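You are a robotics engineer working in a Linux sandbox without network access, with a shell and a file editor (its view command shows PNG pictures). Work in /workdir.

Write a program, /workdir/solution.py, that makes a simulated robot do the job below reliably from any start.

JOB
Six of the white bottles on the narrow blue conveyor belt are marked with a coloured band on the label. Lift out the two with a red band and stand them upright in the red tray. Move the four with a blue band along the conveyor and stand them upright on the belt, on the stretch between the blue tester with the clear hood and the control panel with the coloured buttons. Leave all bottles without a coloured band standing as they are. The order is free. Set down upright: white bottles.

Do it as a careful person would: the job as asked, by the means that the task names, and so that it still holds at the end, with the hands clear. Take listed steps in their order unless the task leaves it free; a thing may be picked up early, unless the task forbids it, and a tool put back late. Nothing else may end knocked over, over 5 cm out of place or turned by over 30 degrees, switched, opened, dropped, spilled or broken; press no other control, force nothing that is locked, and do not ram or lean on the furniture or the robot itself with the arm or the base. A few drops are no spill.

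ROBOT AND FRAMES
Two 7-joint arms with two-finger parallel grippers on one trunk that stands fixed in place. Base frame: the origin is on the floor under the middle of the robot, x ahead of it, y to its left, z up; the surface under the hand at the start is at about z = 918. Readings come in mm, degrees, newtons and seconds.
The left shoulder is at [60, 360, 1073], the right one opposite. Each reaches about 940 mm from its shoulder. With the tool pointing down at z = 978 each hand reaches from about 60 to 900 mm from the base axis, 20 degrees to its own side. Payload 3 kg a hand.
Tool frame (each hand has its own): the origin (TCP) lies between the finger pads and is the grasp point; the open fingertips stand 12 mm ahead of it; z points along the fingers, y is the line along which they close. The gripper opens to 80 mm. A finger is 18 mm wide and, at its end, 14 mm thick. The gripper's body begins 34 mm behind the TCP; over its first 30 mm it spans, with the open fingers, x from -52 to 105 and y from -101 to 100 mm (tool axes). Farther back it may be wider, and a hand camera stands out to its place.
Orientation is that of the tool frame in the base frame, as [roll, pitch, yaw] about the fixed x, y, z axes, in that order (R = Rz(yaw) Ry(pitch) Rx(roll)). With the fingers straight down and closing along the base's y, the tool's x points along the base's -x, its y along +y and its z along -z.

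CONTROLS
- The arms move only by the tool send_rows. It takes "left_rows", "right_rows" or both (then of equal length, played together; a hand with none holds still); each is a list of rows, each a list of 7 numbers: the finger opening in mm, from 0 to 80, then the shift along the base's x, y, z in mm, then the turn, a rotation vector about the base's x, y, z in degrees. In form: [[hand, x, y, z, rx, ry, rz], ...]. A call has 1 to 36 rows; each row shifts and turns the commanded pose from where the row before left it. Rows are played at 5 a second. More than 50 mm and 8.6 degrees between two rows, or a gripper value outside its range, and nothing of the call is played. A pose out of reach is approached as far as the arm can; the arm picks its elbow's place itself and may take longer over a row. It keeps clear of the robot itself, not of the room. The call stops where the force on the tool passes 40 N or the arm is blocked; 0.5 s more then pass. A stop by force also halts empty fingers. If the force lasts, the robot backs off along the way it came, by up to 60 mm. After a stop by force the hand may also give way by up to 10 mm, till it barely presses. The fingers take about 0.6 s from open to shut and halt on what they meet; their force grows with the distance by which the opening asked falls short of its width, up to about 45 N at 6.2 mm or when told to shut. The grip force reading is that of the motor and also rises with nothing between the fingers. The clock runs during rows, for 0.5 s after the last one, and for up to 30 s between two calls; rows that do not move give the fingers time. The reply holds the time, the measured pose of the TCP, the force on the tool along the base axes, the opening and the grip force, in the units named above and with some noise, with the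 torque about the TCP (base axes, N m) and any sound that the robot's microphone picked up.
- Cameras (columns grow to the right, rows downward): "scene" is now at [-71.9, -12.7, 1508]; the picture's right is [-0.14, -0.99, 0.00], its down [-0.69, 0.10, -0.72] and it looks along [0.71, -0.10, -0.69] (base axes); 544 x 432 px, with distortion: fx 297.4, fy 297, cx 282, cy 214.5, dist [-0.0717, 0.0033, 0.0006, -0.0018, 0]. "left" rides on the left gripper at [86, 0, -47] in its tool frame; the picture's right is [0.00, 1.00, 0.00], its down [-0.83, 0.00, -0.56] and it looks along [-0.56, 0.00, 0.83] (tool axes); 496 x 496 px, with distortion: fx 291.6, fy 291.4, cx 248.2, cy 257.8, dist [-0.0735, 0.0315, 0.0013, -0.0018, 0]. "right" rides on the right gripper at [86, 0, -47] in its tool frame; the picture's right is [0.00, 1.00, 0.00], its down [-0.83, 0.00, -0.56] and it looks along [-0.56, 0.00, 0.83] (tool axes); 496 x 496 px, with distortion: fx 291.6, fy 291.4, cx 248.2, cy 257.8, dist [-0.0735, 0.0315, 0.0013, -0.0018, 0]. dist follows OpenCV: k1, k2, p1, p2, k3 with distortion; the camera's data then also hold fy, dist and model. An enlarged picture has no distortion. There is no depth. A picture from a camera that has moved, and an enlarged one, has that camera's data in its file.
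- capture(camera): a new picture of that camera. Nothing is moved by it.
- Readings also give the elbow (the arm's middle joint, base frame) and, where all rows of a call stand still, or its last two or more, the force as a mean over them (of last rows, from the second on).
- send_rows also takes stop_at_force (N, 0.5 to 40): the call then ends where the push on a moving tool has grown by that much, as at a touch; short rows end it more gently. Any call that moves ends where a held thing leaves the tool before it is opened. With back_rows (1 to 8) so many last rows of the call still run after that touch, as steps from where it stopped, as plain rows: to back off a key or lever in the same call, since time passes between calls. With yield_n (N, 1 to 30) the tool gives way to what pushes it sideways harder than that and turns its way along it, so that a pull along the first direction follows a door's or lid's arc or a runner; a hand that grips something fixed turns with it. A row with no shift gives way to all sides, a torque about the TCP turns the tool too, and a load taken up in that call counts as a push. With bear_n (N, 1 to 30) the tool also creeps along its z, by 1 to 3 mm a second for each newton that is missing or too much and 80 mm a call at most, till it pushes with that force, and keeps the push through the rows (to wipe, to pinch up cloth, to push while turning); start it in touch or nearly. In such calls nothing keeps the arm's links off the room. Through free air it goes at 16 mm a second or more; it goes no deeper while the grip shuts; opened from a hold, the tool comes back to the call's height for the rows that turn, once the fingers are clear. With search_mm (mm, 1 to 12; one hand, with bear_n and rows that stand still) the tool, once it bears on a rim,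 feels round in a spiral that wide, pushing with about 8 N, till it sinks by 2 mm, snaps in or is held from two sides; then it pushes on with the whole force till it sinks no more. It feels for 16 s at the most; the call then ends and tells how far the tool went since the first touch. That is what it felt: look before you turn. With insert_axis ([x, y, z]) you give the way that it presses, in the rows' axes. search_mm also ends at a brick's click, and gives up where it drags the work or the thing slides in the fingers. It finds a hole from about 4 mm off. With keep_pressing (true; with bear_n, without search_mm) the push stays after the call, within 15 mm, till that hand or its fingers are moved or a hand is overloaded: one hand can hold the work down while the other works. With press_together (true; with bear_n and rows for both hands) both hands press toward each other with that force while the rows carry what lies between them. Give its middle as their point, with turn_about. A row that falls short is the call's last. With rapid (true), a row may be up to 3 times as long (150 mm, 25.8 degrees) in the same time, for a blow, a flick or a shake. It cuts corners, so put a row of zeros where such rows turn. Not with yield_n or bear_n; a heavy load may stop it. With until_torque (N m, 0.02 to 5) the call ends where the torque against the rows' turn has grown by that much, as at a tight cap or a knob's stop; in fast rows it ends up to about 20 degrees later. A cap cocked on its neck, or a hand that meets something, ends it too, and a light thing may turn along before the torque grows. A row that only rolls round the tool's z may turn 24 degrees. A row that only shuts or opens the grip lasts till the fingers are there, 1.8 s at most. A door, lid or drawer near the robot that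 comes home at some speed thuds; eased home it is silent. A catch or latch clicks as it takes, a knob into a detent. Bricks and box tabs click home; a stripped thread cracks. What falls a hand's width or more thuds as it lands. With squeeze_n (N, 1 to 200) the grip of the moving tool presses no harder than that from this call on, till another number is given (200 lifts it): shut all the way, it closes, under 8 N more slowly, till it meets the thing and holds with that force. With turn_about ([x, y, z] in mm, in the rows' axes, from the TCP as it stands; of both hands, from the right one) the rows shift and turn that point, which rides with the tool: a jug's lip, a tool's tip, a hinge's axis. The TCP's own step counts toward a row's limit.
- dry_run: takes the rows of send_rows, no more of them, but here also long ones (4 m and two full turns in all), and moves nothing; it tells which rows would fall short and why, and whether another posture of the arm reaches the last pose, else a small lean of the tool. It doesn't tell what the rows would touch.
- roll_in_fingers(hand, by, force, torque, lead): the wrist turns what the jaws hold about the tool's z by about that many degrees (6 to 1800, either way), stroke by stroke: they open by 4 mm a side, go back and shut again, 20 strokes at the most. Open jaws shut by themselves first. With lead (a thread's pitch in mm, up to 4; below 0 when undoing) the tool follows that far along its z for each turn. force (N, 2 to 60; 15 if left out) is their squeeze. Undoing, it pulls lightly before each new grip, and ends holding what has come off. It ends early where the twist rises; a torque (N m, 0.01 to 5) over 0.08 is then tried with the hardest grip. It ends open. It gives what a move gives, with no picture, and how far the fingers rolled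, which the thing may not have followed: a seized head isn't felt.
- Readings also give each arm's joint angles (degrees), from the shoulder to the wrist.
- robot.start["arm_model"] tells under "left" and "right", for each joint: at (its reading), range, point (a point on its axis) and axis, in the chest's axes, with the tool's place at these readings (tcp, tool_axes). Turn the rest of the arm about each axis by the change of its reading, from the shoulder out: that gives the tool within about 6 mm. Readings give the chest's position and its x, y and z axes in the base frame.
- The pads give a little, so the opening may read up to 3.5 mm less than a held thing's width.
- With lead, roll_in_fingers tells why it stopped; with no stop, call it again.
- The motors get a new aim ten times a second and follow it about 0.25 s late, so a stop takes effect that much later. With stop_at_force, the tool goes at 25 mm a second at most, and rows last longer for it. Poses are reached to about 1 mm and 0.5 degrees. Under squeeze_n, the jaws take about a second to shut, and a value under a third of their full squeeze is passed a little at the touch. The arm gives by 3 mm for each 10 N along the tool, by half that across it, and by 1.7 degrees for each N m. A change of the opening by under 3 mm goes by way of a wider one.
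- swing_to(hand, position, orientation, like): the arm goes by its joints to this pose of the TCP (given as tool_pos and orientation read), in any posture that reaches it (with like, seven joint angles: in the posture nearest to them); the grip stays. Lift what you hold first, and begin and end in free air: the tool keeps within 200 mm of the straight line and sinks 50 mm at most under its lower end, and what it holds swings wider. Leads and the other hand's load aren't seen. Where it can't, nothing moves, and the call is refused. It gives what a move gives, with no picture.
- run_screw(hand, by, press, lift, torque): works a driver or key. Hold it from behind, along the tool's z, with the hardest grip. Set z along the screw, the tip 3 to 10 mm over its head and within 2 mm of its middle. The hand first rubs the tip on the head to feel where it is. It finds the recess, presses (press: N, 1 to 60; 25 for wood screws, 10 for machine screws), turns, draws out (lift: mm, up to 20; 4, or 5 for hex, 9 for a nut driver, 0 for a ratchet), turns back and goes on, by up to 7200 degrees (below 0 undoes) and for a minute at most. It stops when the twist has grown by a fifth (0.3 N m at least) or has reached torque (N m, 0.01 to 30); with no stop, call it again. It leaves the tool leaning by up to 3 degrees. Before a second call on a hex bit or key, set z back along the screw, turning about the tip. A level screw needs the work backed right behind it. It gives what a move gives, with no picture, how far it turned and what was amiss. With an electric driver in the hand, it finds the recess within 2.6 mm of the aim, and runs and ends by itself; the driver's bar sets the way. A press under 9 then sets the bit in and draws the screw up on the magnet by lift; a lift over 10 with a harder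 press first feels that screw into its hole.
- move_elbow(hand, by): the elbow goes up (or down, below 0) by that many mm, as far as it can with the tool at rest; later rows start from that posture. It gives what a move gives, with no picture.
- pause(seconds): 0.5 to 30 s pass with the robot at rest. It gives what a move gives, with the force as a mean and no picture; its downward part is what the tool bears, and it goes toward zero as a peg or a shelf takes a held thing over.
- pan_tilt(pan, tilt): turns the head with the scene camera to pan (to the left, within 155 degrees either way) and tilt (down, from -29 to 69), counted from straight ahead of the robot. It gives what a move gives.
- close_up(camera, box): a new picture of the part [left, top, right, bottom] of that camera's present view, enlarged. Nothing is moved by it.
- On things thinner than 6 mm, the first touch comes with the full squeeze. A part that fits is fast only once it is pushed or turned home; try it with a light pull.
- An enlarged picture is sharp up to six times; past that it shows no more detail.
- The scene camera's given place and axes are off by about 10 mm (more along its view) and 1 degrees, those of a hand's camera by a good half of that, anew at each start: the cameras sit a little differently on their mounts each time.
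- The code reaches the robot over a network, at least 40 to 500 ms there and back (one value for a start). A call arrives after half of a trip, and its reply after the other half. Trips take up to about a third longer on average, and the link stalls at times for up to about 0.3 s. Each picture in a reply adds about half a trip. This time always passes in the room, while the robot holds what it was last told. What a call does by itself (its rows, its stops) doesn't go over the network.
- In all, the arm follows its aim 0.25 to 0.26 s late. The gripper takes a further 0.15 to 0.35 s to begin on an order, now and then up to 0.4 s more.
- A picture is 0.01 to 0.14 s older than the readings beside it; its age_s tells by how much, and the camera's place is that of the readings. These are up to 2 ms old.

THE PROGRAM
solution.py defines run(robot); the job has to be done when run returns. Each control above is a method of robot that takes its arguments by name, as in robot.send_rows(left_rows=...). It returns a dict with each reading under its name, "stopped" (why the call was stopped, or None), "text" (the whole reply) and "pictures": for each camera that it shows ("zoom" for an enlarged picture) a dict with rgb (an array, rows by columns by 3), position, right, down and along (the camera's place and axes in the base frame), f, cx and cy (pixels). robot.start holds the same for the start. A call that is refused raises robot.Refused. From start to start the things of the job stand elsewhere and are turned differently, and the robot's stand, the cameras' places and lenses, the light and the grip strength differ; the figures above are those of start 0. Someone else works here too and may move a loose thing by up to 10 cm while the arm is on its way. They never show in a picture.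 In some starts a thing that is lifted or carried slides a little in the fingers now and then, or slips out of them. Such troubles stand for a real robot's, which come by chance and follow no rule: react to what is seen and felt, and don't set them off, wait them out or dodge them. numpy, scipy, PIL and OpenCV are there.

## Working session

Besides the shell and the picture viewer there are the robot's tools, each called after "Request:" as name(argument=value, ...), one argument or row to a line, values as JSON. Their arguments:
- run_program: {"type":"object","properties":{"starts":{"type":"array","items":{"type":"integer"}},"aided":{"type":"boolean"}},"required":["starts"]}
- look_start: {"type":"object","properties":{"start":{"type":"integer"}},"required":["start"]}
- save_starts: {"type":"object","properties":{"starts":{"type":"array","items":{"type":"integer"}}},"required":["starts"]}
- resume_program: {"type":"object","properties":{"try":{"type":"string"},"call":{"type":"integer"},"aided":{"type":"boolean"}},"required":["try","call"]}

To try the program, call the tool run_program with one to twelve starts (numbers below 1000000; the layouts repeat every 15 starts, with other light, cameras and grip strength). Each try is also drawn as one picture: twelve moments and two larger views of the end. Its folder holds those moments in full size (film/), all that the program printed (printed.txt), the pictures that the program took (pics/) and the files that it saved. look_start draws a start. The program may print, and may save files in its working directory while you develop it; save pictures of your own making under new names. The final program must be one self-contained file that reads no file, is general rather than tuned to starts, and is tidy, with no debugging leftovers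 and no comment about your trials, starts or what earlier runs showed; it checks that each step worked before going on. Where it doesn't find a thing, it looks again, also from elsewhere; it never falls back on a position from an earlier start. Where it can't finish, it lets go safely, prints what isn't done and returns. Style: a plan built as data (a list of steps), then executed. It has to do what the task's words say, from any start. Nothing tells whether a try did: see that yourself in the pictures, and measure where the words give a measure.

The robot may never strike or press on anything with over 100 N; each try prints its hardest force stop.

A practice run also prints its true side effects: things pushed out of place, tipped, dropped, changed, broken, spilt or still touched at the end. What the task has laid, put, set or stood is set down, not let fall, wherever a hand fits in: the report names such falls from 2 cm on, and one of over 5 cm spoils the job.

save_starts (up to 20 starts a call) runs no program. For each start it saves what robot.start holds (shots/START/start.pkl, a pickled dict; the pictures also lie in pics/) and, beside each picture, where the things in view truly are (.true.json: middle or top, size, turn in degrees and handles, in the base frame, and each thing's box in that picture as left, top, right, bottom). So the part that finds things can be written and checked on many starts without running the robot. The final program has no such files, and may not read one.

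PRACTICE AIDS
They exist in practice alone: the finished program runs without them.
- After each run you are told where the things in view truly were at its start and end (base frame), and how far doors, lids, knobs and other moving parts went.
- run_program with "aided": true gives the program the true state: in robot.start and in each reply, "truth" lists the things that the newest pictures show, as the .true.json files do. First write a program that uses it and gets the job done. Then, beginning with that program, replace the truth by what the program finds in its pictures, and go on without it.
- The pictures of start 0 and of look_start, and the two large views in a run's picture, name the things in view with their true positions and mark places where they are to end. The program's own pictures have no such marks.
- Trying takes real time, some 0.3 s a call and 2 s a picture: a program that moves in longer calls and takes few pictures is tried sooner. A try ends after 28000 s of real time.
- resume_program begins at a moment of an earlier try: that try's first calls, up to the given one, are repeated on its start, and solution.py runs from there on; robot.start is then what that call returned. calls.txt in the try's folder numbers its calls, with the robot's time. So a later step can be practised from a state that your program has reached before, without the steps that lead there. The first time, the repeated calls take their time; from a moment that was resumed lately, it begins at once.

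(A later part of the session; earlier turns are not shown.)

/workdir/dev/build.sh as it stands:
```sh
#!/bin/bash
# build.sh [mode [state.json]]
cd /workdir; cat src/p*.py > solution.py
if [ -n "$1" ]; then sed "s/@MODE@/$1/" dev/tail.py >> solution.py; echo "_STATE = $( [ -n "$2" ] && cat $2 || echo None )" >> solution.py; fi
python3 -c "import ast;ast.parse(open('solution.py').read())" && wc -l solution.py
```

```bash
cd /workdir && cat src/p6_job.py
```

```text
# ---------------------------------------------------------------- the job

Step = namedtuple("Step", "action subject")
TRIES = 3


class Job:
    def __init__(self, robot):
        self.robot = robot
        self.arms = {hand: Arm(robot, hand) for hand in SHOULDERS}
        self.world = World()
        self.scene_mount = np.zeros(6)
        self.scene_view = None
        self.surveyed = False
        self.confirmed = set()
        self.setbacks = Counter()
        self.last_place = None

    # ---- getting about

    def travel(self, arm, goal, opening):
        for other in self.arms.values():
            if other is not arm or arm.askew > 35:
                self.park(other)
        way = free_way(self.world, arm.hand, arm.pose, goal, max(opening, arm.opening))
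        arm.opening = opening
        arm.move(way, 170)

    def park(self, arm):
        if not arm.parked:
            goal = Pose(np.array([330, -540 * INWARD[arm.hand], 1220.0]), 0.0, 0.0)
            arm.move(free_way(self.world, arm.hand, arm.pose, goal, arm.opening), 200, within=40)
            if arm.askew > 10:
                arm.straighten(goal)
            arm.parked = True

    def park_both(self):
        for arm in sorted(self.arms.values(), key=lambda arm: arm.pose.position[2]):
            self.park(arm)

    # ---- looking

    def from_head(self, around=None, half=0.0):
        """A picture of the scene camera: all of it, or enlarged around a place."""
        hiding = [arm.in_base(box_points(*box, 999)) for arm in self.arms.values()
                  for box in HAND_BOXES + finger_boxes(arm.width) + [((-90, -90, -300), (90, 90, -110))]]
        hiding += [arm.pose.position + box_points((-22, -22, -GRIP_H - 12), (22, 22, 10), 999)
                   for arm in self.arms.values() if arm.load]
        if around is None:
            self.scene_view = View(self.robot.capture(camera="scene")["pictures"]["scene"], self.scene_mount, hiding)
            return self.scene_view
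        whole, middle = self.scene_view, at_height(around, BELT_Z + 45)
        size = np.minimum(2 * half * whole.scale(middle) / whole.size[0], 1) * whole.size
        corner = np.clip(whole.project(middle) - size / 2, 0, whole.size - size)
        box = [int(v) for v in (*corner, *(corner + size))]
        view = View(self.robot.close_up(camera="scene", box=box)["pictures"]["zoom"], self.scene_mount, hiding)
        find_caps(view)
        return view

    def from_hand(self, aim, swing, span, arm=None):
        arm = arm or min(self.arms.values(), key=lambda arm: distance(aim, SHOULDERS[arm.hand]) + 60 * arm.parked)
        self.travel(arm, viewpoint(self.world, arm.hand, aim[:2], swing, span), WIDE)
        return arm.look()

    def look_at(self, aim, swing=0.0, span=230.0):
        view = self.from_hand(aim, swing, span)
        self.world.absorb(view)
        return view

    def overview(self):
        """With the arms aside, the head finds the belt and, roughly, the bottles on it."""
        self.park_both()
        for pan, tilt in ((0, 44), (0, 32), (-15, 40), (15, 40)):
            self.robot.pan_tilt(pan=pan, tilt=tilt)
            rough = World()
            if rough.find_belt([self.from_head()]):
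                views = [self.from_head(rough.belt.to_base([-50, y]), 270) for y in (330, -80)]
                for view in views:
                    rough.absorb(view, slack=6)
                if rough.marked():
                    return rough, views
        raise Trouble("found no belt with banded bottles")

    def calibrate(self, arm, aim):
        """Pictures of a place from several sides, from which the hand's camera is corrected."""
        views = []
        for swing, span in ((-40, 220), (0, 290), (40, 220), (0, 190), (20, 330), (-20, 260)):
            views.append(self.from_hand(aim, swing, span, arm))
            if len(views) == 1:
                pads = arm.pads()
            if len(views) >= 4 and calibrate_hand(views, pads):
                return views
        raise Trouble(f"could not calibrate the {arm.hand} camera")

    def survey(self, _):
        """Calibrates the cameras and maps the bench."""
        rough, head_views = self.overview()
        world = self.world = World()
        world.belt, views = rough.belt, []
        for hand, arm in self.arms.items():
            nearest = sorted(rough.marked(), key=lambda b: distance(b.xy, SHOULDERS[hand]))[:4]
            views += self.calibrate(arm, np.mean([b.xy for b in nearest], axis=0))
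        world.find_belt(views)
        for view in views:
            world.absorb(view)
        known = [cap for cap, bottle in zip(world.caps(), world.bottles) if bottle.error < 4]
        if not calibrate_scene(head_views, np.array(known)):
            raise Trouble("could not calibrate the scene camera")
        for view in head_views:
            world.absorb(view, slack=6)
        self.find_stretch(views[-4:])
        self.find_tray()
        self.surveyed = True

    def find_stretch(self, views):
        """Finds the tester, then the control panel to the right of it."""
        world = self.world
        aims = [0, -200, 200, -400]
        while not world.find_tester(views):
            if not aims:
                raise Trouble("found no tester")
            views = [self.look_at(world.belt.to_base([40, aims.pop(0)]), span=320)]
        for count, (y, swing) in enumerate(((-290, 0), (-420, -35), (-550, -35), (-350, -60))):
            views = [*views, self.look_at(world.belt.to_base([-50, world.tester_y + y]), swing, 300)]
            if count and world.find_panel([views[-1], views[-2], self.scene_view]):
                tester, panel = world.belt.to_base([[0, world.tester_y], [0, world.panel_y]])
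                world.find_belt(views)
                world.tester_y, world.panel_y = world.belt.to_local([tester, panel])[:, 1]
                return
        raise Trouble("found no control panel")

    def find_tray(self):
        if self.world.find_tray([self.from_head()]):
            return
        self.park_both()
        if self.world.find_tray([self.from_head()]):
            return
        for y in (-250, 50, 300):
            if self.world.find_tray([self.look_at(np.array([480.0, y]), span=380)]):
                return
        raise Trouble("found no red tray")

    def find_fallen(self, band, around):
        """Looks at a place from two sides and enters a bottle that lies there."""
        views = []
        for swing in (-35, 35, 0):
            views.append(self.from_hand(around, swing, 190))
            lying = len(views) > 1 and find_lying(views, band, self.world.caps(), self.world.floor)
            if lying:
                self.world.fallen.append(Fallen(band, *lying))
                return self.world.fallen[-1]
        return None

    def search(self, band):
        """Looks for a missing bottle, standing or lying: where the last trouble was, then all over the bench."""
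        world = self.world
        sweep = [(0, 330), (0, 100), (0, -130), (0, -360), (-230, -300), (-230, -50), (-230, 220), (-420, 150), (-420, -150)]
        aims = [(world.belt.to_base(place), 25 - 50 * (self.setbacks[Step("search", band)] % 2), 290) for place in sweep]
        if self.last_place is not None:
            aims = [(self.last_place, 0, 240), (self.last_place, 40, 320), *aims]
        for aim, swing, span in aims:
            view = self.from_hand(aim, swing, span)
            hint = find_lying([view], band, world.caps(), world.floor)
            if not (hint and self.find_fallen(band, hint[0] + 48 * hint[1])):
                world.absorb(view)
            if not world.lacks(band):
                return
        raise Trouble(f"a bottle with a {band} band is missing")

    def inspect(self, band):
        """Sees for itself that the bottles with this band stand where they belong."""
        world = self.world
        since = world.looks
        if band == "red":
            self.find_tray()
        self.last_place = np.mean([b.xy for b in world.marked(band)], axis=0)
        for swing in (0, 35, -35):
            self.look_at(self.last_place, swing, 250)
            if sum(b.seen > since and world.is_home(b) for b in world.marked(band)) >= WANTED[band]:
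                self.confirmed.add(band)
                return
        world.bottles = [b for b in world.bottles if b.band != band or b.seen > since or not world.is_home(b)]
        raise Trouble(f"the bottles with a {band} band are not all in place")

    # ---- moving a standing bottle

    def free_home(self, bottle):
        others = [b.xy for b in self.world.bottles if b is not bottle]
        others += [point[:2] for fallen in self.world.fallen for point in fallen.point([10, 48, 86])]
        for gap in (56, 46):
            for home in self.world.homes(bottle.band):
                if not others or distance(others, home).min() > gap:
                    return home
        raise Trouble("no free place to set the bottle")

    def choose_carry(self, bottle, ruled_out):
        """Straight to its home if one hand can do that with ease, else to where the other hand takes over."""
        world = self.world
        home = self.free_home(bottle)
        direct = best_carry(world, bottle, home, ruled_out)
        if direct is None or direct.cost > EASY:
            relay = spare_place(world, bottle, (bottle.xy + home) / 2, SHOULDERS, 110, 720)
            first = best_carry(world, bottle, relay, ruled_out) if distance(relay, bottle.xy) > 40 else None
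            if first and (direct is None or first.cost + EASY < direct.cost):
                return first, lambda: spare_place(world, bottle, relay, SHOULDERS, 110, 720)
        if direct is None:
            raise Trouble("no way to move the bottle")
        return direct, lambda: self.free_home(bottle)

    def grip_pose(self, xy, yaw, lean):
        return Pose(at_height(xy, self.world.floor(xy) + GRIP_H), yaw, lean)

    def approach(self, bottle):
        """Brings a hand over a bottle and sees from there that it is the right one, in the right place."""
        world, band, ruled_out = self.world, bottle.band, set()
        for _ in range(8):
            carry, find_goal = self.choose_carry(bottle, ruled_out)
            arm, planned_at = self.arms[carry.hand], bottle.xy
            self.travel(arm, self.grip_pose(bottle.xy, carry.yaws[0], carry.lean).raised(HOVER), AJAR)
            route = carry.places[:, :2]
            world.absorb(self.from_head(route.mean(0), max(np.ptp(route, axis=0).max() / 2 + 90, 270)), slack=6)
            world.absorb(arm.look())
            if bottle not in world.bottles or bottle.seen != world.looks or bottle.band != band:
                world.forget(bottle)
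                raise Trouble("the bottle is not where it was seen")
            if distance(bottle.xy, planned_at) > 6:
                continue
            places = low_route(world, bottle, bottle.xy, find_goal())
            checked = plan_carry(world, Room(world, bottle), arm.hand, carry.lean, places, carry.yaws[0])
            if checked is None:
                continue
            grip, rest = (self.grip_pose(places[k], checked.yaws[k], carry.lean) for k in (0, -1))
            if arm.can_follow([grip, *poses_of(checked), rest, rest.raised(HOVER)]):
                return arm, grip, find_goal
            ruled_out.add((carry.hand, carry.lean))
        raise Trouble("found no grip on the bottle")

    def pick_up(self, arm, bottle, grip, width):
        self.confirmed.clear()
        arm.move([grip.raised(min(26, arm.pose.position[2] - grip.position[2]))], 60)
        arm.move([grip], 25, stop_at_force=5)
        if np.linalg.norm(arm.pose.position - grip.position) > 1.3:
            arm.move([grip], 20, stop_at_force=5)
        arm.grasp(bottle, width)

    def haul(self, arm, way, speed):
        """Moves a held bottle and checks that it is still held."""
        try:
            arm.move(way, speed)
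        finally:
            self.last_place = arm.pose.position[:2]
        if not arm.holds():
            raise Trouble("the bottle slipped out")

    def carry(self, arm, find_goal):
        """Takes the held bottle to its goal. On the way and over the goal, looks whether anything has moved."""
        world, bottle = self.world, arm.load
        yaw, lean = arm.pose.yaw, arm.pose.lean
        for stage in range(8):
            goal = find_goal()
            if stage and distance(goal, arm.pose.position) < (14 if bottle.band == "red" else 4):
                return
            places = low_route(world, bottle, arm.pose.position[:2], goal)
            carry = plan_carry(world, Room(world, bottle), arm.hand, lean, places, yaw, picking=False)
            if carry is None:
                raise Trouble("the way is blocked")
            way = poses_of(carry)
            count = len(way) - 20 if len(way) > 32 else len(way)
            if way[0].position[2] > arm.pose.position[2] + 3:
                self.haul(arm, way[:1], 50)
            self.haul(arm, way[:count], 110)
            bottle.xy, yaw = arm.pose.position[:2], carry.yaws[count - 1]
            world.find_tray([self.from_head()])
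            arm.see_load()
        raise Trouble("the goal keeps moving")

    def lower(self, arm, rest_z):
        """Lowers the held bottle till the surface takes it."""
        rest = arm.pose.raised(rest_z - arm.pose.position[2])
        if arm.pose.position[2] > rest_z + CLEARANCE + 8:
            self.haul(arm, [rest.raised(CLEARANCE)], 40)
        touched = arm.glide([rest.raised(-7)], 10, stop_at_force=3)
        if not arm.holds():
            raise Trouble("the bottle slipped out")
        if not touched:
            raise Trouble("the bottle met no surface")

    def let_go(self, arm):
        arm.fingers(arm.load_width + AJAR - 2 * CAP_R)
        arm.load = None
        arm.move([arm.pose.raised(max(BELT_Z + GRIP_H + HOVER - arm.pose.position[2], 10))], 60, within=20)

    def set_down(self, arm):
        """Stands the held bottle where it hangs, lets go and sees that it stays."""
        bottle = arm.load
        self.lower(arm, self.world.floor(arm.pose.position) + GRIP_H)
        bottle.xy, bottle.error = arm.pose.position[:2], 10.0
        self.let_go(arm)
        self.world.absorb(arm.look())
        if bottle.seen != self.world.looks:
            self.world.forget(bottle)
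            raise Trouble("the bottle does not stand where it was set")

    def bring(self, bottle):
        """Moves a bottle to its home, if need be by way of a place where the hands change."""
        for _ in range(4):
            if bottle not in self.world.bottles or self.world.is_home(bottle):
                return
            self.last_place = bottle.xy
            arm, grip, find_goal = self.approach(bottle)
            self.pick_up(arm, bottle, grip, 2 * CAP_R)
            self.carry(arm, find_goal)
            self.set_down(arm)
        raise Trouble("the bottle does not get home")

    # ---- standing up a bottle that fell

    def approach_fallen(self, fallen):
        """Brings a hand over a lying bottle and sees from there that it has not rolled away."""
        world = self.world
        for grip in lying_grips(world, fallen)[:10]:
            arm, way = self.arms[grip.hand], righting_way(world, fallen, grip)
            hover = grip.pose.raised(75)
            if way and arm.can_follow([hover, grip.pose, *way]):
                self.travel(arm, hover, grip.width + 14)
                foot, axis, shares = fit_bottle([Likeness(arm.look(), fallen.band)], fallen.foot, fallen.axis,
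                                                np.eye(3)[:2], [np.cross(UP, fallen.axis)])
                if shares.mean() < 0.5 or distance(foot + 48 * axis, fallen.point(48)) > 5:
                    world.forget(fallen)
                    raise Trouble("the bottle does not lie where it was seen")
                return arm, grip, way
        raise Trouble("no room to grip the lying bottle")

    def stand_up(self, fallen):
        """Swings a lying bottle upright on a clear place; if there is no room for that grip, first lays it there."""
        world = self.world
        self.last_place = fallen.point(48)[:2]
        arm, grip, way = self.approach_fallen(fallen)
        self.pick_up(arm, fallen, grip.pose, grip.width)
        self.haul(arm, way[:1], 50)
        self.haul(arm, way[1:], 90)
        self.lower(arm, way[-1].position[2] - CLEARANCE)
        self.let_go(arm)
        world.forget(fallen)

    # ---- the plan

    def free_hands(self):
        """After trouble: what a hand still holds is set down, and the hands are drawn up."""
        world = self.world
        for arm in self.arms.values():
            load = arm.load
            if arm.holds() and isinstance(load, Bottle):
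                try:
                    if arm.pose.position[2] > TRAY_Z + GRIP_H + 3:
                        place = spare_place(world, load, arm.pose.position, [arm.hand], 70, 720)
                        self.carry(arm, lambda: place)
                    self.set_down(arm)
                except Trouble as trouble:
                    print(f"setting down: {trouble}")
            if arm.holds():
                arm.glide([arm.pose.raised(BENCH_Z + 15 - arm.pose.position[2])], 15, stop_at_force=3)
            if arm.load:
                world.forget(load)
                self.let_go(arm)
            elif arm.pose.position[2] < BELT_Z + GRIP_H + HOVER - 8:
                arm.glide([arm.pose.raised(BELT_Z + GRIP_H + HOVER - arm.pose.position[2])], 50)

    def make_plan(self):
        """The steps that can be planned from the present map. A step that failed goes last, then is left out."""
        world = self.world
        if self.surveyed:
            waiting = sorted((b for b in world.marked() if not world.is_home(b)), key=lambda b: world.belt.to_local(b.xy).sum())
            stages = [[Step("search", band) for band in WANTED if world.lacks(band)],
                      [*(Step("stand_up", fallen) for fallen in world.fallen), *(Step("bring", bottle) for bottle in waiting)],
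                      [Step("inspect", band) for band in WANTED if band not in self.confirmed and self.all_home(band)]]
        else:
            stages = [[Step("survey", None)]]
        plans = [sorted((s for s in steps if self.setbacks[s] < TRIES), key=lambda s: self.setbacks[s]) for steps in stages]
        return next(filter(None, plans), [])

    def all_home(self, band):
        return sum(map(self.world.is_home, self.world.marked(band))) >= WANTED[band]

    def execute(self, plan):
        """Runs steps till one fails or changes what can be planned."""
        for step in plan:
            try:
                getattr(self, step.action)(step.subject)
            except (Trouble, self.robot.Refused) as trouble:
                print(f"{step.action}: {trouble}")
                self.setbacks[step] += 1
                self.free_hands()
                return
            if step.action == "stand_up":
                return

    def work(self):
        for _ in range(40):
            plan = self.make_plan()
            if not plan:
                return
            self.execute(plan)


def run(robot):
    job = Job(robot)
    try:
        job.work()
        job.park_both()
    except (Trouble, robot.Refused) as trouble:
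        print(f"had to stop: {trouble}")
    for band, wanted in WANTED.items():
        if band not in job.confirmed:
            placed = sum(map(job.world.is_home, job.world.marked(band))) if job.surveyed else 0
            print(f"not done: {placed} of {wanted} bottles with a {band} band were set in place, and that is not confirmed")
```

```bash
cd /workdir && dev/build.sh full && ls runs
```

```text
1546 solution.py
002_start1
003_start0
004_start0
006_start0
006_start10
006_start9
007_start0
007_start10
007_start9
008_start0
008_start10
009_start10
010_start10
011_start10
012_start10
```

Request:
run_program(
  starts=[45,46,47,48,49],
)

```text
start 45: the program ran to its end; ended at 448 s after 230 calls; force stops 0; side effects: none; picture: runs/013_start45/film.png
truly, at the start (base frame, mm): reject bottle middle [720.0, 178.0, 966.0], turned 90.0 degrees; red reject tray top [249.0, -150.0, 921.0], turned -96.0 degrees; reject bottle middle [714.0, -106.0, 966.0], turned 177.0 degrees; sample bottle middle [723.0, -27.0, 966.0], turned 120.0 degrees; belt's infeed stretch top [720.0, -330.0, 920.0], turned 0.0 degrees; sample bottle middle [720.0, 43.0, 966.0], turned -90.0 degrees; sample bottle middle [720.0, 133.0, 966.0], turned 180.0 degrees; sample bottle middle [720.0, 268.0, 966.0], turned 0.0 degrees; gold cap middle [554.0, 318.0, 1011.0], turned -96.0 degrees; gold cap middle [496.0, 321.0, 1011.0], turned -89.0 degrees; gold cap middle [615.0, 318.0, 1011.0], turned -113.0 degrees; white bottle middle [554.0, 318.0, 968.0], turned -96.0 degrees; white bottle middle [496.0, 321.0, 968.0], turned -89.0 degrees; white bottle middle [615.0, 318.0, 968.0], turned -113.0 degrees; gold cap middle [555.0, 402.0, 1011.0], turned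 -70.0 degrees; gold cap middle [497.0, 401.0, 1011.0], turned -103.0 degrees
truly, at the end (base frame, mm): reject bottle middle [255.0, -104.0, 968.0], turned 152.0 degrees; red reject tray top [249.0, -150.0, 921.0], turned -96.0 degrees; reject bottle middle [242.0, -189.0, 968.0], turned 177.0 degrees; sample bottle middle [722.0, -436.0, 966.0], turned 120.0 degrees; belt's infeed stretch top [720.0, -330.0, 920.0], turned 0.0 degrees; sample bottle middle [722.0, -362.0, 966.0], turned -120.0 degrees; sample bottle middle [722.0, -291.0, 966.0], turned 173.0 degrees; sample bottle middle [721.0, -220.0, 966.0], turned 45.0 degrees; gold cap middle [496.0, 478.0, 1011.0], turned -87.0 degrees; start button middle [507.0, -565.0, 982.0], slid to -0.0 (shut 0.0, open 4.0); gold cap middle [497.0, 401.0, 1011.0], turned -103.0 degrees; gold cap middle [554.0, 482.0, 1011.0], turned -112.0 degrees; stop button middle [507.0, -630.0, 982.0], slid to -0.0 (shut 0.0, open 4.0); white bottle middle [496.0, 478.0, 968.0], turned -87.0 degrees; gold cap middle [555.0, 402.0, 1011.0], turned -70.0 degrees; jog button middle [507.0, -695.0, 982.0], slid to -0.0 (shut 0.0, open 4.0)
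truly, parts that move: start button slides from 0 (shut) to 4 (open) mm: -0 at the start, -0 to -0 on the way, -0 at the end; stop button slides from 0 (shut) to 4 (open) mm: -0 at the start, -0 to -0 on the way, -0 at the end; jog button slides from 0 (shut) to 4 (open) mm: -0 at the start, -0 to -0 on the way, -0 at the end; test button slides from 0 (shut) to 4 (open) mm: -0 at the start, -0 to -0 on the way, -0 at the end; speed dial turns from 0 (shut) to 90 (open) degrees: 45 at the start, 45 to 45 on the way, 45 at the end; stop gate turns from 0 (shut) to 90 (open) degrees: 0 at the start, 0 to 0 on the way, 0 at the end; direction switch turns from 0 (shut) to 90 (open) degrees: 0 at the start, 0 to 0 on the way, 0 at the end; tester hood turns from 0 (shut) to 95 (open) degrees: -0 at the start, -0 to -0 on the way, -0 at the end
e@[719.8, 132.9]
  #97 t=193.2 pick_up left@[719.9, 131.7, 1049.5] w=41.7 blue@[719.8, 133.0] pose([719.8, 133.0, 1009.0] yaw=-82 lean=0) 28.0
      #104 load grip_h=90.0 off=-3.1 tilt=0.6 w=27.2
      #107 load grip_h=94.4 off=-8.9 tilt=3.6 w=27.2
  #108 t=212.9 let_go left@[620.4, -80.5, 1006.4] w=27.2
  #116 t=227.6 pick_up right@[620.9, -81.2, 1047.9] w=41.7 blue@[619.7, -81.2] pose([619.7, -81.2, 1007.0] yaw=-38 lean=0) 28.0
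      #123 load grip_h=97.3 off=-9.8 tilt=4.3 w=27.6
  #124 t=243.1 let_go right@[721.5, -290.6, 1008.7] w=27.6
  #127 t=246.7 bring red@[720.0, 178.0]
  #133 t=258.9 pick_up left@[720.8, 177.4, 1050.6] w=42.5 red@[720.1, 178.3] pose([720.1, 178.3, 1009.0] yaw=-90 lean=0) 28.0
      #138 stop: stopped in row 10 (left hand): the held thing left the tool; the commanded pose is now the measured one | [576.9, 143.3, 1024.0] w=0.0 F=[-0.5, -1.6, 0.8]
bring: left arm stopped in row 10 (left hand): the held thing left the tool; the commanded pose is now the measured one
  #138 t=270.2 free_hands
  #138 t=270.2 let_go left@[576.9, 143.3, 1024.0] w=0.0
  #140 t=273.9 search red
  #142 t=277.2 find_fallen red [608.0, 153.0, 936.0]
  #148 t=286.6 stand_up fallen red mid=[611.0, 153.4, 935.5] head=179 up=0.00
  #151 t=294.6 pick_up left@[563.7, 153.2, 1012.6] w=42.2 fallen red mid=[611.0, 153.4, 935.5] head=179 up=0.00 pose([565.0, 153.8, 937.5] yaw=-181 lean=-40) 28.0
  #158 t=312.5 let_go left@[529.9, 109.0, 1011.3] w=27.5
  #160 t=316.2 search red
  #162 t=320.4 bring red@[527.0, 107.1]
  #167 t=329.7 pick_up left@[525.8, 106.8, 1049.4] w=41.3 red@[527.6, 107.6] pose([527.6, 107.6, 1007.0] yaw=0 lean=0) 28.0
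      #174 load grip_h=95.2 off=-5.9 tilt=3.1 w=27.3
      #177 load grip_h=95.1 off=-6.4 tilt=3.6 w=27.3
  #179 t=351.0 let_go left@[255.3, -104.1, 1011.7] w=27.3
  #182 t=354.7 bring blue@[720.3, 267.9]
  #188 t=367.4 pick_up left@[721.3, 267.3, 1051.0] w=42.6 blue@[720.1, 267.7] pose([720.1, 267.7, 1009.0] yaw=-90 lean=0) 28.0
      #195 load grip_h=92.4 off=-3.0 tilt=1.4 w=27.6
      #198 load grip_h=92.8 off=-4.6 tilt=2.5 w=27.6
  #199 t=387.9 let_go left@[621.6, 11.2, 1007.4] w=27.6
  #208 t=404.0 pick_up right@[618.8, 11.8, 1047.6] w=41.6 blue@[619.2, 11.9] pose([619.2, 11.9, 1007.0] yaw=-38 lean=0) 28.0
      #215 load grip_h=95.9 off=-8.4 tilt=4.0 w=27.5
      #218 load grip_h=93.3 off=-5.1 tilt=2.5 w=27.5
  #219 t=422.7 let_go right@[721.0, -219.4, 1008.6] w=27.5
  #222 t=426.4 inspect red
  #226 t=436.0 inspect blue
END 230

start 46: the program ran to its end; ended at 413 s after 213 calls; force stops 0; side effects: none; picture: runs/013_start46/film.png
truly, at the start (base frame, mm): reject bottle middle [770.0, 228.0, 966.0], turned 90.0 degrees; red reject tray top [305.0, -207.0, 921.0], turned -107.0 degrees; reject bottle middle [770.0, 48.0, 966.0], turned 0.0 degrees; sample bottle middle [762.0, -19.0, 966.0], turned -100.0 degrees; belt's infeed stretch top [770.0, -280.0, 920.0], turned 0.0 degrees; sample bottle middle [770.0, 93.0, 966.0], turned -90.0 degrees; sample bottle middle [770.0, 183.0, 966.0], turned 180.0 degrees; sample bottle middle [770.0, 318.0, 966.0], turned 0.0 degrees; gold cap middle [604.0, 368.0, 1011.0], turned -96.0 degrees; gold cap middle [546.0, 371.0, 1011.0], turned -89.0 degrees; gold cap middle [665.0, 368.0, 1011.0], turned -113.0 degrees; gold cap middle [605.0, 452.0, 1011.0], turned -70.0 degrees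; white bottle middle [604.0, 368.0, 968.0], turned -96.0 degrees; gold cap middle [547.0, 451.0, 1011.0], turned -103.0 degrees; gold cap middle [666.0, 450.0, 1011.0], turned -90.0 degrees; white bottle middle [546.0, 371.0, 968.0], turned -89.0 degrees
truly, at the end (base frame, mm): reject bottle middle [321.0, -167.0, 968.0], turned 90.0 degrees; red reject tray top [305.0, -207.0, 921.0], turned -107.0 degrees; reject bottle middle [294.0, -247.0, 968.0], turned 8.0 degrees; sample bottle middle [771.0, -386.0, 966.0], turned -137.0 degrees; belt's infeed stretch top [770.0, -280.0, 920.0], turned 0.0 degrees; sample bottle middle [770.0, -313.0, 966.0], turned -89.0 degrees; sample bottle middle [768.0, -242.0, 966.0], turned -173.0 degrees; sample bottle middle [769.0, -168.0, 966.0], turned 37.0 degrees; gold cap middle [546.0, 528.0, 1011.0], turned -87.0 degrees; gold cap middle [547.0, 451.0, 1011.0], turned -103.0 degrees; start button middle [557.0, -515.0, 982.0], slid to -0.0 (shut 0.0, open 4.0); stop button middle [557.0, -580.0, 982.0], slid to -0.0 (shut 0.0, open 4.0); white bottle middle [546.0, 528.0, 968.0], turned -87.0 degrees; gold cap middle [546.0, 371.0, 1011.0], turned -89.0 degrees; gold cap middle [604.0, 532.0, 1011.0], turned -112.0 degrees; jog button middle [557.0, -645.0, 982.0], slid to -0.0 (shut 0.0, open 4.0)
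truly, parts that move: start button slides from 0 (shut) to 4 (open) mm: -0 at the start, -0 to -0 on the way, -0 at the end; stop button slides from 0 (shut) to 4 (open) mm: -0 at the start, -0 to -0 on the way, -0 at the end; jog button slides from 0 (shut) to 4 (open) mm: -0 at the start, -0 to -0 on the way, -0 at the end; test button slides from 0 (shut) to 4 (open) mm: -0 at the start, -0 to -0 on the way, -0 at the end; tester hood turns from 0 (shut) to 95 (open) degrees: -0 at the start, -0 to -0 on the way, -0 at the end; speed dial turns from 0 (shut) to 90 (open) degrees: 45 at the start, 45 to 45 on the way, 45 at the end; stop gate turns from 0 (shut) to 90 (open) degrees: 0 at the start, 0 to 0 on the way, 0 at the end; direction switch turns from 0 (shut) to 90 (open) degrees: 0 at the start, 0 to 0 on the way, 0 at the end
27.6
  #49 t=110.9 let_go right@[769.4, -385.5, 1008.4] w=27.6
  #52 t=114.6 bring red@[768.6, 48.1]
  #57 t=125.7 pick_up left@[768.9, 47.1, 1050.6] w=42.2 red@[769.9, 48.3] pose([769.9, 48.3, 1009.0] yaw=-60 lean=8) 28.0
      #64 load unclear
      #67 load grip_h=93.4 off=-5.1 tilt=1.6 w=27.8
  #69 t=149.5 let_go left@[293.3, -246.4, 1010.8] w=27.8
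  #72 t=152.9 bring blue@[769.8, 93.2]
  #76 t=158.9 pick_up left@[771.9, 93.5, 1050.4] w=41.7 blue@[769.8, 93.5] pose([769.8, 93.5, 1009.0] yaw=-60 lean=8) 28.0
      #83 load grip_h=93.0 off=-6.8 tilt=4.2 w=27.7
  #84 t=174.8 let_go left@[650.4, -50.0, 1007.2] w=27.7
  #93 t=191.9 pick_up right@[649.1, -50.4, 1049.3] w=41.5 blue@[649.1, -49.9] pose([649.1, -49.9, 1007.0] yaw=-30 lean=0) 28.0
      #101 load grip_h=94.2 off=-9.5 tilt=5.2 w=27.5
      #104 load grip_h=92.1 off=-6.2 tilt=4.0 w=27.5
  #105 t=212.4 let_go right@[769.1, -312.1, 1009.4] w=27.5
  #108 t=216.1 bring blue@[770.1, 182.8]
  #114 t=228.7 pick_up left@[769.9, 182.2, 1051.3] w=41.8 blue@[770.1, 183.2] pose([770.1, 183.2, 1009.0] yaw=-98 lean=0) 28.0
      #121 load grip_h=96.2 off=-6.3 tilt=3.0 w=27.3
      #124 load grip_h=95.3 off=-5.2 tilt=2.5 w=27.3
  #125 t=247.7 let_go left@[670.0, -20.1, 1007.5] w=27.3
  #133 t=263.0 pick_up right@[668.9, -20.1, 1049.4] w=41.7 blue@[669.5, -19.5] pose([669.5, -19.5, 1007.0] yaw=-38 lean=0) 28.0
      #140 load grip_h=93.1 off=-6.2 tilt=3.5 w=27.9
      #143 load grip_h=94.1 off=-6.7 tilt=3.5 w=27.8
  #144 t=281.1 let_go right@[767.9, -241.4, 1009.2] w=27.8
  #147 t=284.8 bring red@[770.2, 228.6]
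  #152 t=295.6 pick_up left@[768.5, 227.3, 1050.6] w=42.5 red@[770.2, 228.7] pose([770.2, 228.7, 1009.0] yaw=-90 lean=0) 28.0
      #159 load grip_h=94.7 off=-6.8 tilt=2.6 w=27.6
      #162 load grip_h=94.2 off=-6.8 tilt=2.6 w=27.6
  #164 t=319.5 let_go left@[321.1, -166.3, 1010.9] w=27.6
  #167 t=323.5 bring blue@[769.9, 317.6]
  #173 t=337.2 pick_up left@[769.1, 316.9, 1051.1] w=42.4 blue@[770.1, 318.3] pose([770.1, 318.3, 1009.0] yaw=-82 lean=0) 28.0
      #180 load grip_h=94.5 off=-7.3 tilt=4.0 w=27.8
      #183 load grip_h=94.5 off=-7.0 tilt=3.8 w=27.8
  #184 t=357.7 let_go left@[669.9, 19.9, 1007.3] w=27.8
  #193 t=373.8 pick_up right@[669.3, 20.5, 1049.3] w=41.5 blue@[668.3, 18.8] pose([668.3, 18.8, 1007.0] yaw=30 lean=0) 28.0
      #201 load grip_h=93.3 off=-8.0 tilt=4.8 w=27.6
  #202 t=390.2 let_go right@[768.9, -168.3, 1008.6] w=27.6
  #205 t=393.8 inspect red
  #210 t=404.6 inspect blue
END 213

start 47: the program ran to its end; ended at 340 s after 201 calls; force stops 0; side effects: none; picture: runs/013_start47/film.png
truly, at the start (base frame, mm): reject bottle middle [720.0, 178.0, 966.0], turned 90.0 degrees; red reject tray top [474.0, -369.0, 921.0], turned -152.0 degrees; reject bottle middle [720.0, -2.0, 966.0], turned 0.0 degrees; sample bottle middle [714.0, -66.0, 966.0], turned 7.0 degrees; belt's infeed stretch top [720.0, -330.0, 920.0], turned 0.0 degrees; sample bottle middle [720.0, 43.0, 966.0], turned -90.0 degrees; sample bottle middle [720.0, 133.0, 966.0], turned 180.0 degrees; sample bottle middle [720.0, 268.0, 966.0], turned 0.0 degrees; gold cap middle [722.0, 222.0, 1009.0], turned -63.0 degrees; gold cap middle [720.0, 268.0, 1009.0], turned 0.0 degrees; gold cap middle [615.0, 318.0, 1011.0], turned -113.0 degrees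; gold cap middle [720.0, 178.0, 1009.0], turned 90.0 degrees; gold cap middle [722.0, 312.0, 1009.0], turned -35.0 degrees; gold cap middle [554.0, 318.0, 1011.0], turned -96.0 degrees; gold cap middle [720.0, 133.0, 1009.0], turned 180.0 degrees; gold cap middle [723.0, 357.0, 1009.0], turned -39.0 degrees
truly, at the end (base frame, mm): reject bottle middle [513.0, -349.0, 968.0], turned 75.0 degrees; red reject tray top [474.0, -369.0, 921.0], turned -152.0 degrees; reject bottle middle [436.0, -386.0, 968.0], turned 15.0 degrees; sample bottle middle [720.0, -434.0, 966.0], turned 8.0 degrees; belt's infeed stretch top [720.0, -330.0, 920.0], turned 0.0 degrees; sample bottle middle [729.0, -337.0, 966.0], turned -122.0 degrees; sample bottle middle [720.0, -217.0, 966.0], turned 163.0 degrees; sample bottle middle [722.0, -273.0, 966.0], turned 23.0 degrees; gold cap middle [496.0, 478.0, 1011.0], turned -87.0 degrees; gold cap middle [436.0, -386.0, 1011.0], turned 15.0 degrees; start button middle [507.0, -565.0, 982.0], slid to -0.0 (shut 0.0, open 4.0); gold cap middle [497.0, 401.0, 1011.0], turned -103.0 degrees; stop button middle [507.0, -630.0, 982.0], slid to -0.0 (shut 0.0, open 4.0); gold cap middle [554.0, 482.0, 1011.0], turned -112.0 degrees; white bottle middle [496.0, 478.0, 968.0], turned -87.0 degrees; jog button middle [507.0, -695.0, 982.0], slid to -0.0 (shut 0.0, open 4.0)
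truly, parts that move: start button slides from 0 (shut) to 4 (open) mm: -0 at the start, -0 to -0 on the way, -0 at the end; stop button slides from 0 (shut) to 4 (open) mm: -0 at the start, -0 to -0 on the way, -0 at the end; jog button slides from 0 (shut) to 4 (open) mm: -0 at the start, -0 to -0 on the way, -0 at the end; test button slides from 0 (shut) to 4 (open) mm: -0 at the start, -0 to -0 on the way, -0 at the end; tester hood turns from 0 (shut) to 95 (open) degrees: -0 at the start, -0 to -0 on the way, -0 at the end; speed dial turns from 0 (shut) to 90 (open) degrees: 45 at the start, 45 to 45 on the way, 45 at the end; stop gate turns from 0 (shut) to 90 (open) degrees: 0 at the start, 0 to 0 on the way, 0 at the end; direction switch turns from 0 (shut) to 90 (open) degrees: 0 at the start, 0 to 0 on the way, 0 at the end
=-45 lean=0) 28.0
      #44 load grip_h=94.5 off=-6.4 tilt=4.2 w=27.5
      #47 load grip_h=89.5 off=-0.6 tilt=1.2 w=27.5
  #48 t=90.5 let_go right@[720.3, -434.4, 1008.2] w=27.5
  #51 t=93.9 bring red@[719.2, -0.4]
  #55 t=101.5 pick_up right@[719.1, -0.8, 1049.9] w=41.5 red@[719.4, -1.1] pose([719.4, -1.1, 1009.0] yaw=105 lean=0) 28.0
      #62 load unclear
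      #65 load grip_h=93.2 off=-5.4 tilt=3.2 w=27.5
  #66 t=120.1 let_go right@[436.4, -385.5, 1010.7] w=27.5
  #69 t=123.6 bring blue@[718.6, 44.0]
  #73 t=128.8 pick_up right@[720.7, 42.9, 1049.7] w=41.3 blue@[719.5, 43.4] pose([719.5, 43.4, 1009.0] yaw=82 lean=8) 28.0
      #81 load grip_h=92.2 off=3.8 tilt=-3.8 w=27.3
      #84 load unclear
  #85 t=147.3 let_go right@[719.7, -365.3, 1022.9] w=27.3
bring: the bottle does not stand where it was set
  #88 t=150.4 free_hands
  #88 t=150.4 search blue
  #92 t=159.5 bring blue@[717.5, 134.2]
  #96 t=166.1 pick_up right@[718.1, 134.6, 1052.6] w=42.1 blue@[719.1, 132.6] pose([719.1, 132.6, 1009.0] yaw=68 lean=21) 28.0
      #103 load grip_h=104.2 off=-6.0 tilt=3.3 w=27.3
      #106 load grip_h=103.8 off=-5.2 tilt=2.6 w=27.3
  #107 t=185.1 let_go right@[718.3, -218.6, 1022.7] w=27.3
  #110 t=188.4 bring red@[719.2, 178.0]
  #116 t=201.2 pick_up left@[720.0, 177.3, 1050.6] w=41.8 red@[719.6, 178.1] pose([719.6, 178.1, 1009.0] yaw=75 lean=0) 28.0
      #124 load grip_h=94.2 off=-5.4 tilt=3.6 w=27.8
      #127 load grip_h=93.3 off=-4.8 tilt=2.7 w=27.8
  #128 t=221.1 let_go left@[620.3, -91.4, 1006.8] w=27.8
  #137 t=236.2 pick_up right@[619.0, -91.5, 1048.2] w=42.2 red@[619.3, -90.7] pose([619.3, -90.7, 1007.0] yaw=0 lean=0) 28.0
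      #145 load grip_h=87.5 off=-1.1 tilt=1.7 w=27.4
      #148 load grip_h=96.9 off=-11.4 tilt=5.8 w=27.4
  #150 t=256.2 let_go right@[510.9, -348.4, 1011.4] w=27.4
  #153 t=259.7 bring blue@[718.6, 268.0]
  #158 t=268.3 pick_up left@[715.8, 267.4, 1049.8] w=41.8 blue@[720.3, 268.2] pose([720.3, 268.2, 1009.0] yaw=-90 lean=0) 28.0
      #165 load grip_h=97.1 off=-9.7 tilt=5.6 w=27.9
      #168 load grip_h=95.2 off=-5.3 tilt=3.0 w=27.9
  #169 t=286.5 let_go left@[620.9, 0.4, 1006.9] w=27.9
  #178 t=302.5 pick_up right@[620.9, 0.5, 1048.1] w=42.5 blue@[620.0, 1.7] pose([620.0, 1.7, 1007.0] yaw=52 lean=0) 28.0
      #186 load grip_h=94.4 off=-7.9 tilt=4.6 w=27.6
      #189 load grip_h=96.3 off=-11.2 tilt=6.1 w=27.6
  #190 t=321.2 let_go right@[721.8, -273.5, 1008.9] w=27.6
  #193 t=324.5 inspect red
  #197 t=332.0 inspect blue
END 201

start 48: the program ran to its end; ended at 388 s after 212 calls; force stops 0; side effects: none; picture: runs/013_start48/film.png
truly, at the start (base frame, mm): reject bottle middle [770.0, 228.0, 966.0], turned 90.0 degrees; red reject tray top [369.0, 6.0, 921.0], turned 87.0 degrees; reject bottle middle [699.0, 42.0, 964.0], turned -180.0 degrees; sample bottle middle [723.0, -30.0, 964.0], turned 179.0 degrees; belt's infeed stretch top [770.0, -280.0, 920.0], turned 0.0 degrees; sample bottle middle [783.0, 75.0, 966.0], turned -2.0 degrees; sample bottle middle [770.0, 183.0, 966.0], turned 180.0 degrees; sample bottle middle [770.0, 318.0, 966.0], turned 0.0 degrees; gold cap middle [604.0, 368.0, 1011.0], turned -96.0 degrees; gold cap middle [546.0, 371.0, 1011.0], turned -89.0 degrees; gold cap middle [665.0, 368.0, 1011.0], turned -113.0 degrees; gold cap middle [605.0, 452.0, 1011.0], turned -70.0 degrees; gold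 cap middle [547.0, 451.0, 1011.0], turned -103.0 degrees; gold cap middle [666.0, 450.0, 1011.0], turned -90.0 degrees; white bottle middle [604.0, 368.0, 968.0], turned -96.0 degrees; white bottle middle [546.0, 371.0, 968.0], turned -89.0 degrees
truly, at the end (base frame, mm): reject bottle middle [369.0, -37.0, 968.0], turned 82.0 degrees; red reject tray top [369.0, 6.0, 921.0], turned 87.0 degrees; reject bottle middle [372.0, 48.0, 968.0], turned -180.0 degrees; sample bottle middle [769.0, -388.0, 966.0], turned 179.0 degrees; belt's infeed stretch top [770.0, -280.0, 920.0], turned 0.0 degrees; sample bottle middle [769.0, -313.0, 966.0], turned -2.0 degrees; sample bottle middle [770.0, -241.0, 966.0], turned -172.0 degrees; sample bottle middle [768.0, -168.0, 966.0], turned 38.0 degrees; gold cap middle [546.0, 528.0, 1011.0], turned -87.0 degrees; gold cap middle [547.0, 451.0, 1011.0], turned -103.0 degrees; start button middle [557.0, -515.0, 982.0], slid to -0.0 (shut 0.0, open 4.0); stop button middle [557.0, -580.0, 982.0], slid to -0.0 (shut 0.0, open 4.0); white bottle middle [546.0, 528.0, 968.0], turned -87.0 degrees; gold cap middle [604.0, 532.0, 1011.0], turned -112.0 degrees; gold cap middle [546.0, 371.0, 1011.0], turned -89.0 degrees; jog button middle [557.0, -645.0, 982.0], slid to -0.0 (shut 0.0, open 4.0)
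truly, parts that move: start button slides from 0 (shut) to 4 (open) mm: -0 at the start, -0 to -0 on the way, -0 at the end; stop button slides from 0 (shut) to 4 (open) mm: -0 at the start, -0 to -0 on the way, -0 at the end; jog button slides from 0 (shut) to 4 (open) mm: -0 at the start, -0 to -0 on the way, -0 at the end; test button slides from 0 (shut) to 4 (open) mm: -0 at the start, -0 to -0 on the way, -0 at the end; speed dial turns from 0 (shut) to 90 (open) degrees: 45 at the start, 45 to 45 on the way, 45 at the end; stop gate turns from 0 (shut) to 90 (open) degrees: 0 at the start, 0 to 0 on the way, 0 at the end; direction switch turns from 0 (shut) to 90 (open) degrees: 0 at the start, 0 to 0 on the way, 0 at the end; tester hood turns from 0 (shut) to 95 (open) degrees: -0 at the start, -0 to -0 on the way, -0 at the end
 right@[769.8, -386.7, 1009.7] w=27.8
  #51 t=97.8 bring red@[700.1, 43.0]
  #56 t=107.7 pick_up left@[699.6, 43.9, 1049.8] w=41.5 red@[698.5, 41.4] pose([698.5, 41.4, 1007.0] yaw=0 lean=0) 28.0
      #64 load grip_h=92.2 off=-5.2 tilt=3.1 w=27.8
      #67 load grip_h=93.7 off=-6.3 tilt=3.1 w=27.8
  #69 t=128.7 let_go left@[371.2, 47.7, 1011.1] w=27.8
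  #72 t=132.3 bring blue@[783.9, 76.2]
  #78 t=144.1 pick_up left@[784.5, 78.3, 1051.4] w=42.4 blue@[782.7, 74.9] pose([782.7, 74.9, 1009.0] yaw=-38 lean=8) 28.0
      #85 load grip_h=92.1 off=-5.8 tilt=3.8 w=27.6
  #86 t=159.0 let_go left@[650.7, -50.3, 1006.7] w=27.6
  #94 t=173.4 pick_up right@[651.0, -47.7, 1049.0] w=42.1 blue@[652.6, -49.1] pose([652.6, -49.1, 1007.0] yaw=-30 lean=0) 28.0
      #101 load grip_h=96.0 off=-10.7 tilt=5.7 w=27.7
      #104 load grip_h=92.3 off=-4.5 tilt=2.0 w=27.7
  #105 t=191.6 let_go right@[770.1, -313.1, 1007.9] w=27.7
  #108 t=195.1 bring blue@[769.6, 183.3]
  #113 t=205.9 pick_up left@[769.8, 183.5, 1050.6] w=42.0 blue@[769.4, 182.8] pose([769.4, 182.8, 1009.0] yaw=-98 lean=0) 28.0
      #120 load grip_h=90.5 off=-1.1 tilt=0.1 w=27.8
      #123 load grip_h=94.7 off=-6.2 tilt=3.0 w=27.8
  #124 t=224.4 let_go left@[669.2, -20.6, 1007.8] w=27.8
  #133 t=240.6 pick_up right@[667.8, -21.0, 1049.0] w=41.8 blue@[670.0, -21.3] pose([670.0, -21.3, 1007.0] yaw=-38 lean=0) 28.0
      #140 load grip_h=93.3 off=-5.3 tilt=2.2 w=27.8
      #143 load grip_h=92.3 off=-4.6 tilt=2.5 w=27.8
  #144 t=257.8 let_go right@[770.8, -241.3, 1009.4] w=27.8
  #147 t=261.4 bring red@[769.2, 228.4]
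  #153 t=273.5 pick_up left@[769.8, 227.3, 1052.1] w=41.8 red@[769.5, 228.1] pose([769.5, 228.1, 1009.0] yaw=-82 lean=0) 28.0
      #160 load grip_h=94.7 off=-6.2 tilt=3.0 w=27.7
      #163 load grip_h=94.2 off=-5.9 tilt=2.7 w=27.7
  #165 t=296.1 let_go left@[369.1, -37.0, 1010.6] w=27.7
  #168 t=299.6 bring blue@[768.7, 318.3]
  #173 t=311.1 pick_up left@[768.9, 316.4, 1050.3] w=41.7 blue@[769.6, 317.8] pose([769.6, 317.8, 1009.0] yaw=-90 lean=0) 28.0
      #180 load grip_h=94.3 off=-4.7 tilt=3.0 w=27.8
      #183 load grip_h=94.3 off=-4.8 tilt=2.6 w=27.9
  #184 t=330.8 let_go left@[669.5, 20.3, 1007.2] w=27.9
  #193 t=346.7 pick_up right@[669.1, 20.0, 1048.7] w=41.5 blue@[670.7, 21.0] pose([670.7, 21.0, 1007.0] yaw=-30 lean=0) 28.0
      #200 load grip_h=92.3 off=-4.3 tilt=2.7 w=27.5
  #201 t=361.2 let_go right@[770.4, -168.4, 1008.4] w=27.5
  #204 t=364.5 inspect red
  #208 t=374.6 inspect blue
END 212

start 49: the program ran to its end; ended at 614 s after 315 calls; force stops 0; side effects: retained tipped; picture: runs/013_start49/film.png
truly, at the start (base frame, mm): reject bottle middle [770.0, 228.0, 966.0], turned 90.0 degrees; red reject tray top [320.0, 17.0, 921.0], turned 154.0 degrees; reject bottle middle [779.0, 34.0, 966.0], turned -38.0 degrees; sample bottle middle [772.0, -47.0, 966.0], turned 138.0 degrees; belt's infeed stretch top [770.0, -280.0, 920.0], turned 0.0 degrees; sample bottle middle [770.0, 93.0, 966.0], turned -90.0 degrees; sample bottle middle [770.0, 183.0, 966.0], turned 180.0 degrees; sample bottle middle [770.0, 318.0, 966.0], turned 0.0 degrees; gold cap middle [546.0, 371.0, 1011.0], turned -89.0 degrees; gold cap middle [604.0, 368.0, 1011.0], turned -96.0 degrees; gold cap middle [547.0, 451.0, 1011.0], turned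 -103.0 degrees; white bottle middle [546.0, 371.0, 968.0], turned -89.0 degrees; gold cap middle [665.0, 368.0, 1011.0], turned -113.0 degrees; gold cap middle [605.0, 452.0, 1011.0], turned -70.0 degrees; white bottle middle [604.0, 368.0, 968.0], turned -96.0 degrees; white bottle middle [547.0, 451.0, 968.0], turned -103.0 degrees
truly, at the end (base frame, mm): reject bottle middle [356.0, -1.0, 968.0], turned 90.0 degrees; red reject tray top [320.0, 17.0, 921.0], turned 154.0 degrees; reject bottle middle [281.0, 38.0, 968.0], turned -31.0 degrees; sample bottle middle [767.0, -387.0, 966.0], turned 130.0 degrees; belt's infeed stretch top [770.0, -280.0, 920.0], turned 0.0 degrees; sample bottle middle [767.0, -322.0, 966.0], turned -99.0 degrees; sample bottle middle [776.0, -282.0, 937.0], turned -94.0 degrees; sample bottle middle [764.0, -243.0, 966.0], turned 42.0 degrees; gold cap middle [546.0, 528.0, 1011.0], turned -87.0 degrees; gold cap middle [547.0, 451.0, 1011.0], turned -103.0 degrees; start button middle [557.0, -515.0, 982.0], slid to -0.0 (shut 0.0, open 4.0); stop button middle [557.0, -580.0, 982.0], slid to -0.0 (shut 0.0, open 4.0); white bottle middle [546.0, 528.0, 968.0], turned -87.0 degrees; gold cap middle [604.0, 532.0, 1011.0], turned -112.0 degrees; gold cap middle [546.0, 371.0, 1011.0], turned -89.0 degrees; jog button middle [557.0, -645.0, 982.0], slid to -0.0 (shut 0.0, open 4.0)
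truly, parts that move: start button slides from 0 (shut) to 4 (open) mm: -0 at the start, -0 to -0 on the way, -0 at the end; stop button slides from 0 (shut) to 4 (open) mm: -0 at the start, -0 to -0 on the way, -0 at the end; jog button slides from 0 (shut) to 4 (open) mm: -0 at the start, -0 to -0 on the way, -0 at the end; test button slides from 0 (shut) to 4 (open) mm: -0 at the start, -0 to -0 on the way, -0 at the end; tester hood turns from 0 (shut) to 95 (open) degrees: -0 at the start, -0 to -0 on the way, -0 at the end; speed dial turns from 0 (shut) to 90 (open) degrees: 45 at the start, 45 to 45 on the way, 45 at the end; stop gate turns from 0 (shut) to 90 (open) degrees: 0 at the start, 0 to 0 on the way, 0 at the end; direction switch turns from 0 (shut) to 90 (open) degrees: 0 at the start, 0 to 0 on the way, 0 at the end
.6
  #84 t=155.9 let_go left@[649.9, -50.1, 1006.7] w=27.6
  #93 t=172.0 pick_up right@[648.8, -48.7, 1048.3] w=42.4 blue@[649.1, -49.9] pose([649.1, -49.9, 1007.0] yaw=30 lean=0) 28.0
      #100 load grip_h=104.1 off=-19.8 tilt=8.7 w=27.5
      #103 load grip_h=97.9 off=-9.6 tilt=3.6 w=27.5
  #104 t=189.3 let_go right@[768.8, -314.6, 1008.9] w=27.5
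  #107 t=192.7 bring blue@[769.5, 182.5]
  #112 t=203.0 pick_up left@[771.7, 185.2, 1052.1] w=42.5 blue@[769.7, 182.7] pose([769.7, 182.7, 1009.0] yaw=-82 lean=0) 28.0
      #120 load grip_h=97.3 off=-9.8 tilt=4.3 w=27.7
      #123 load grip_h=93.8 off=-5.6 tilt=1.6 w=27.7
  #124 t=221.9 let_go left@[669.5, -20.1, 1006.7] w=27.7
  #132 t=236.9 pick_up right@[672.5, -20.2, 1047.6] w=41.8 blue@[669.2, -21.0] pose([669.2, -21.0, 1007.0] yaw=-38 lean=0) 28.0
      #140 load grip_h=109.4 off=5.0 tilt=4.5 w=26.8
      #143 load unclear
  #144 t=253.7 let_go right@[768.3, -243.4, 1021.6] w=26.5
bring: the bottle does not stand where it was set
  #147 t=257.1 free_hands
  #147 t=257.1 search blue
  #161 t=292.8 find_fallen blue [770.0, -265.0, 938.0]
search: a bottle with a blue band is missing
  #186 t=351.1 free_hands
  #186 t=351.1 search blue
search: a bottle with a blue band is missing
  #216 t=425.1 free_hands
  #216 t=425.1 search blue
  #230 t=461.4 find_fallen blue [770.0, -265.0, 938.0]
search: a bottle with a blue band is missing
  #251 t=500.8 free_hands
  #251 t=500.8 bring red@[769.7, 228.1]
  #256 t=510.8 pick_up left@[769.0, 229.2, 1050.5] w=41.8 red@[769.6, 228.2] pose([769.6, 228.2, 1009.0] yaw=-90 lean=0) 28.0
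      #263 load grip_h=96.9 off=-9.4 tilt=3.5 w=27.6
      #266 load grip_h=96.0 off=-8.5 tilt=3.2 w=27.6
  #268 t=532.8 let_go left@[356.0, -0.1, 1011.6] w=27.6
  #271 t=536.3 bring blue@[769.9, 318.0]
  #275 t=541.8 pick_up left@[770.9, 317.9, 1047.4] w=42.8 blue@[769.6, 317.5] pose([769.6, 317.5, 1009.0] yaw=-90 lean=0) 28.0
      #282 load grip_h=99.1 off=-12.7 tilt=6.7 w=28.0
      #285 load grip_h=100.2 off=-14.5 tilt=7.3 w=28.0
  #286 t=561.5 let_go left@[671.0, 19.7, 1006.9] w=28.0
  #295 t=577.1 pick_up right@[669.4, 17.6, 1051.0] w=42.1 blue@[668.3, 19.2] pose([668.3, 19.2, 1007.0] yaw=-38 lean=0) 28.0
      #302 load grip_h=93.8 off=-5.6 tilt=2.0 w=27.6
      #305 load grip_h=96.9 off=-9.1 tilt=3.8 w=27.6
  #306 t=594.5 let_go right@[769.5, -243.0, 1007.7] w=27.6
  #309 t=598.1 inspect red
not done: 3 of 4 bottles with a blue band were set in place, and that is not confirmed
END 315
```

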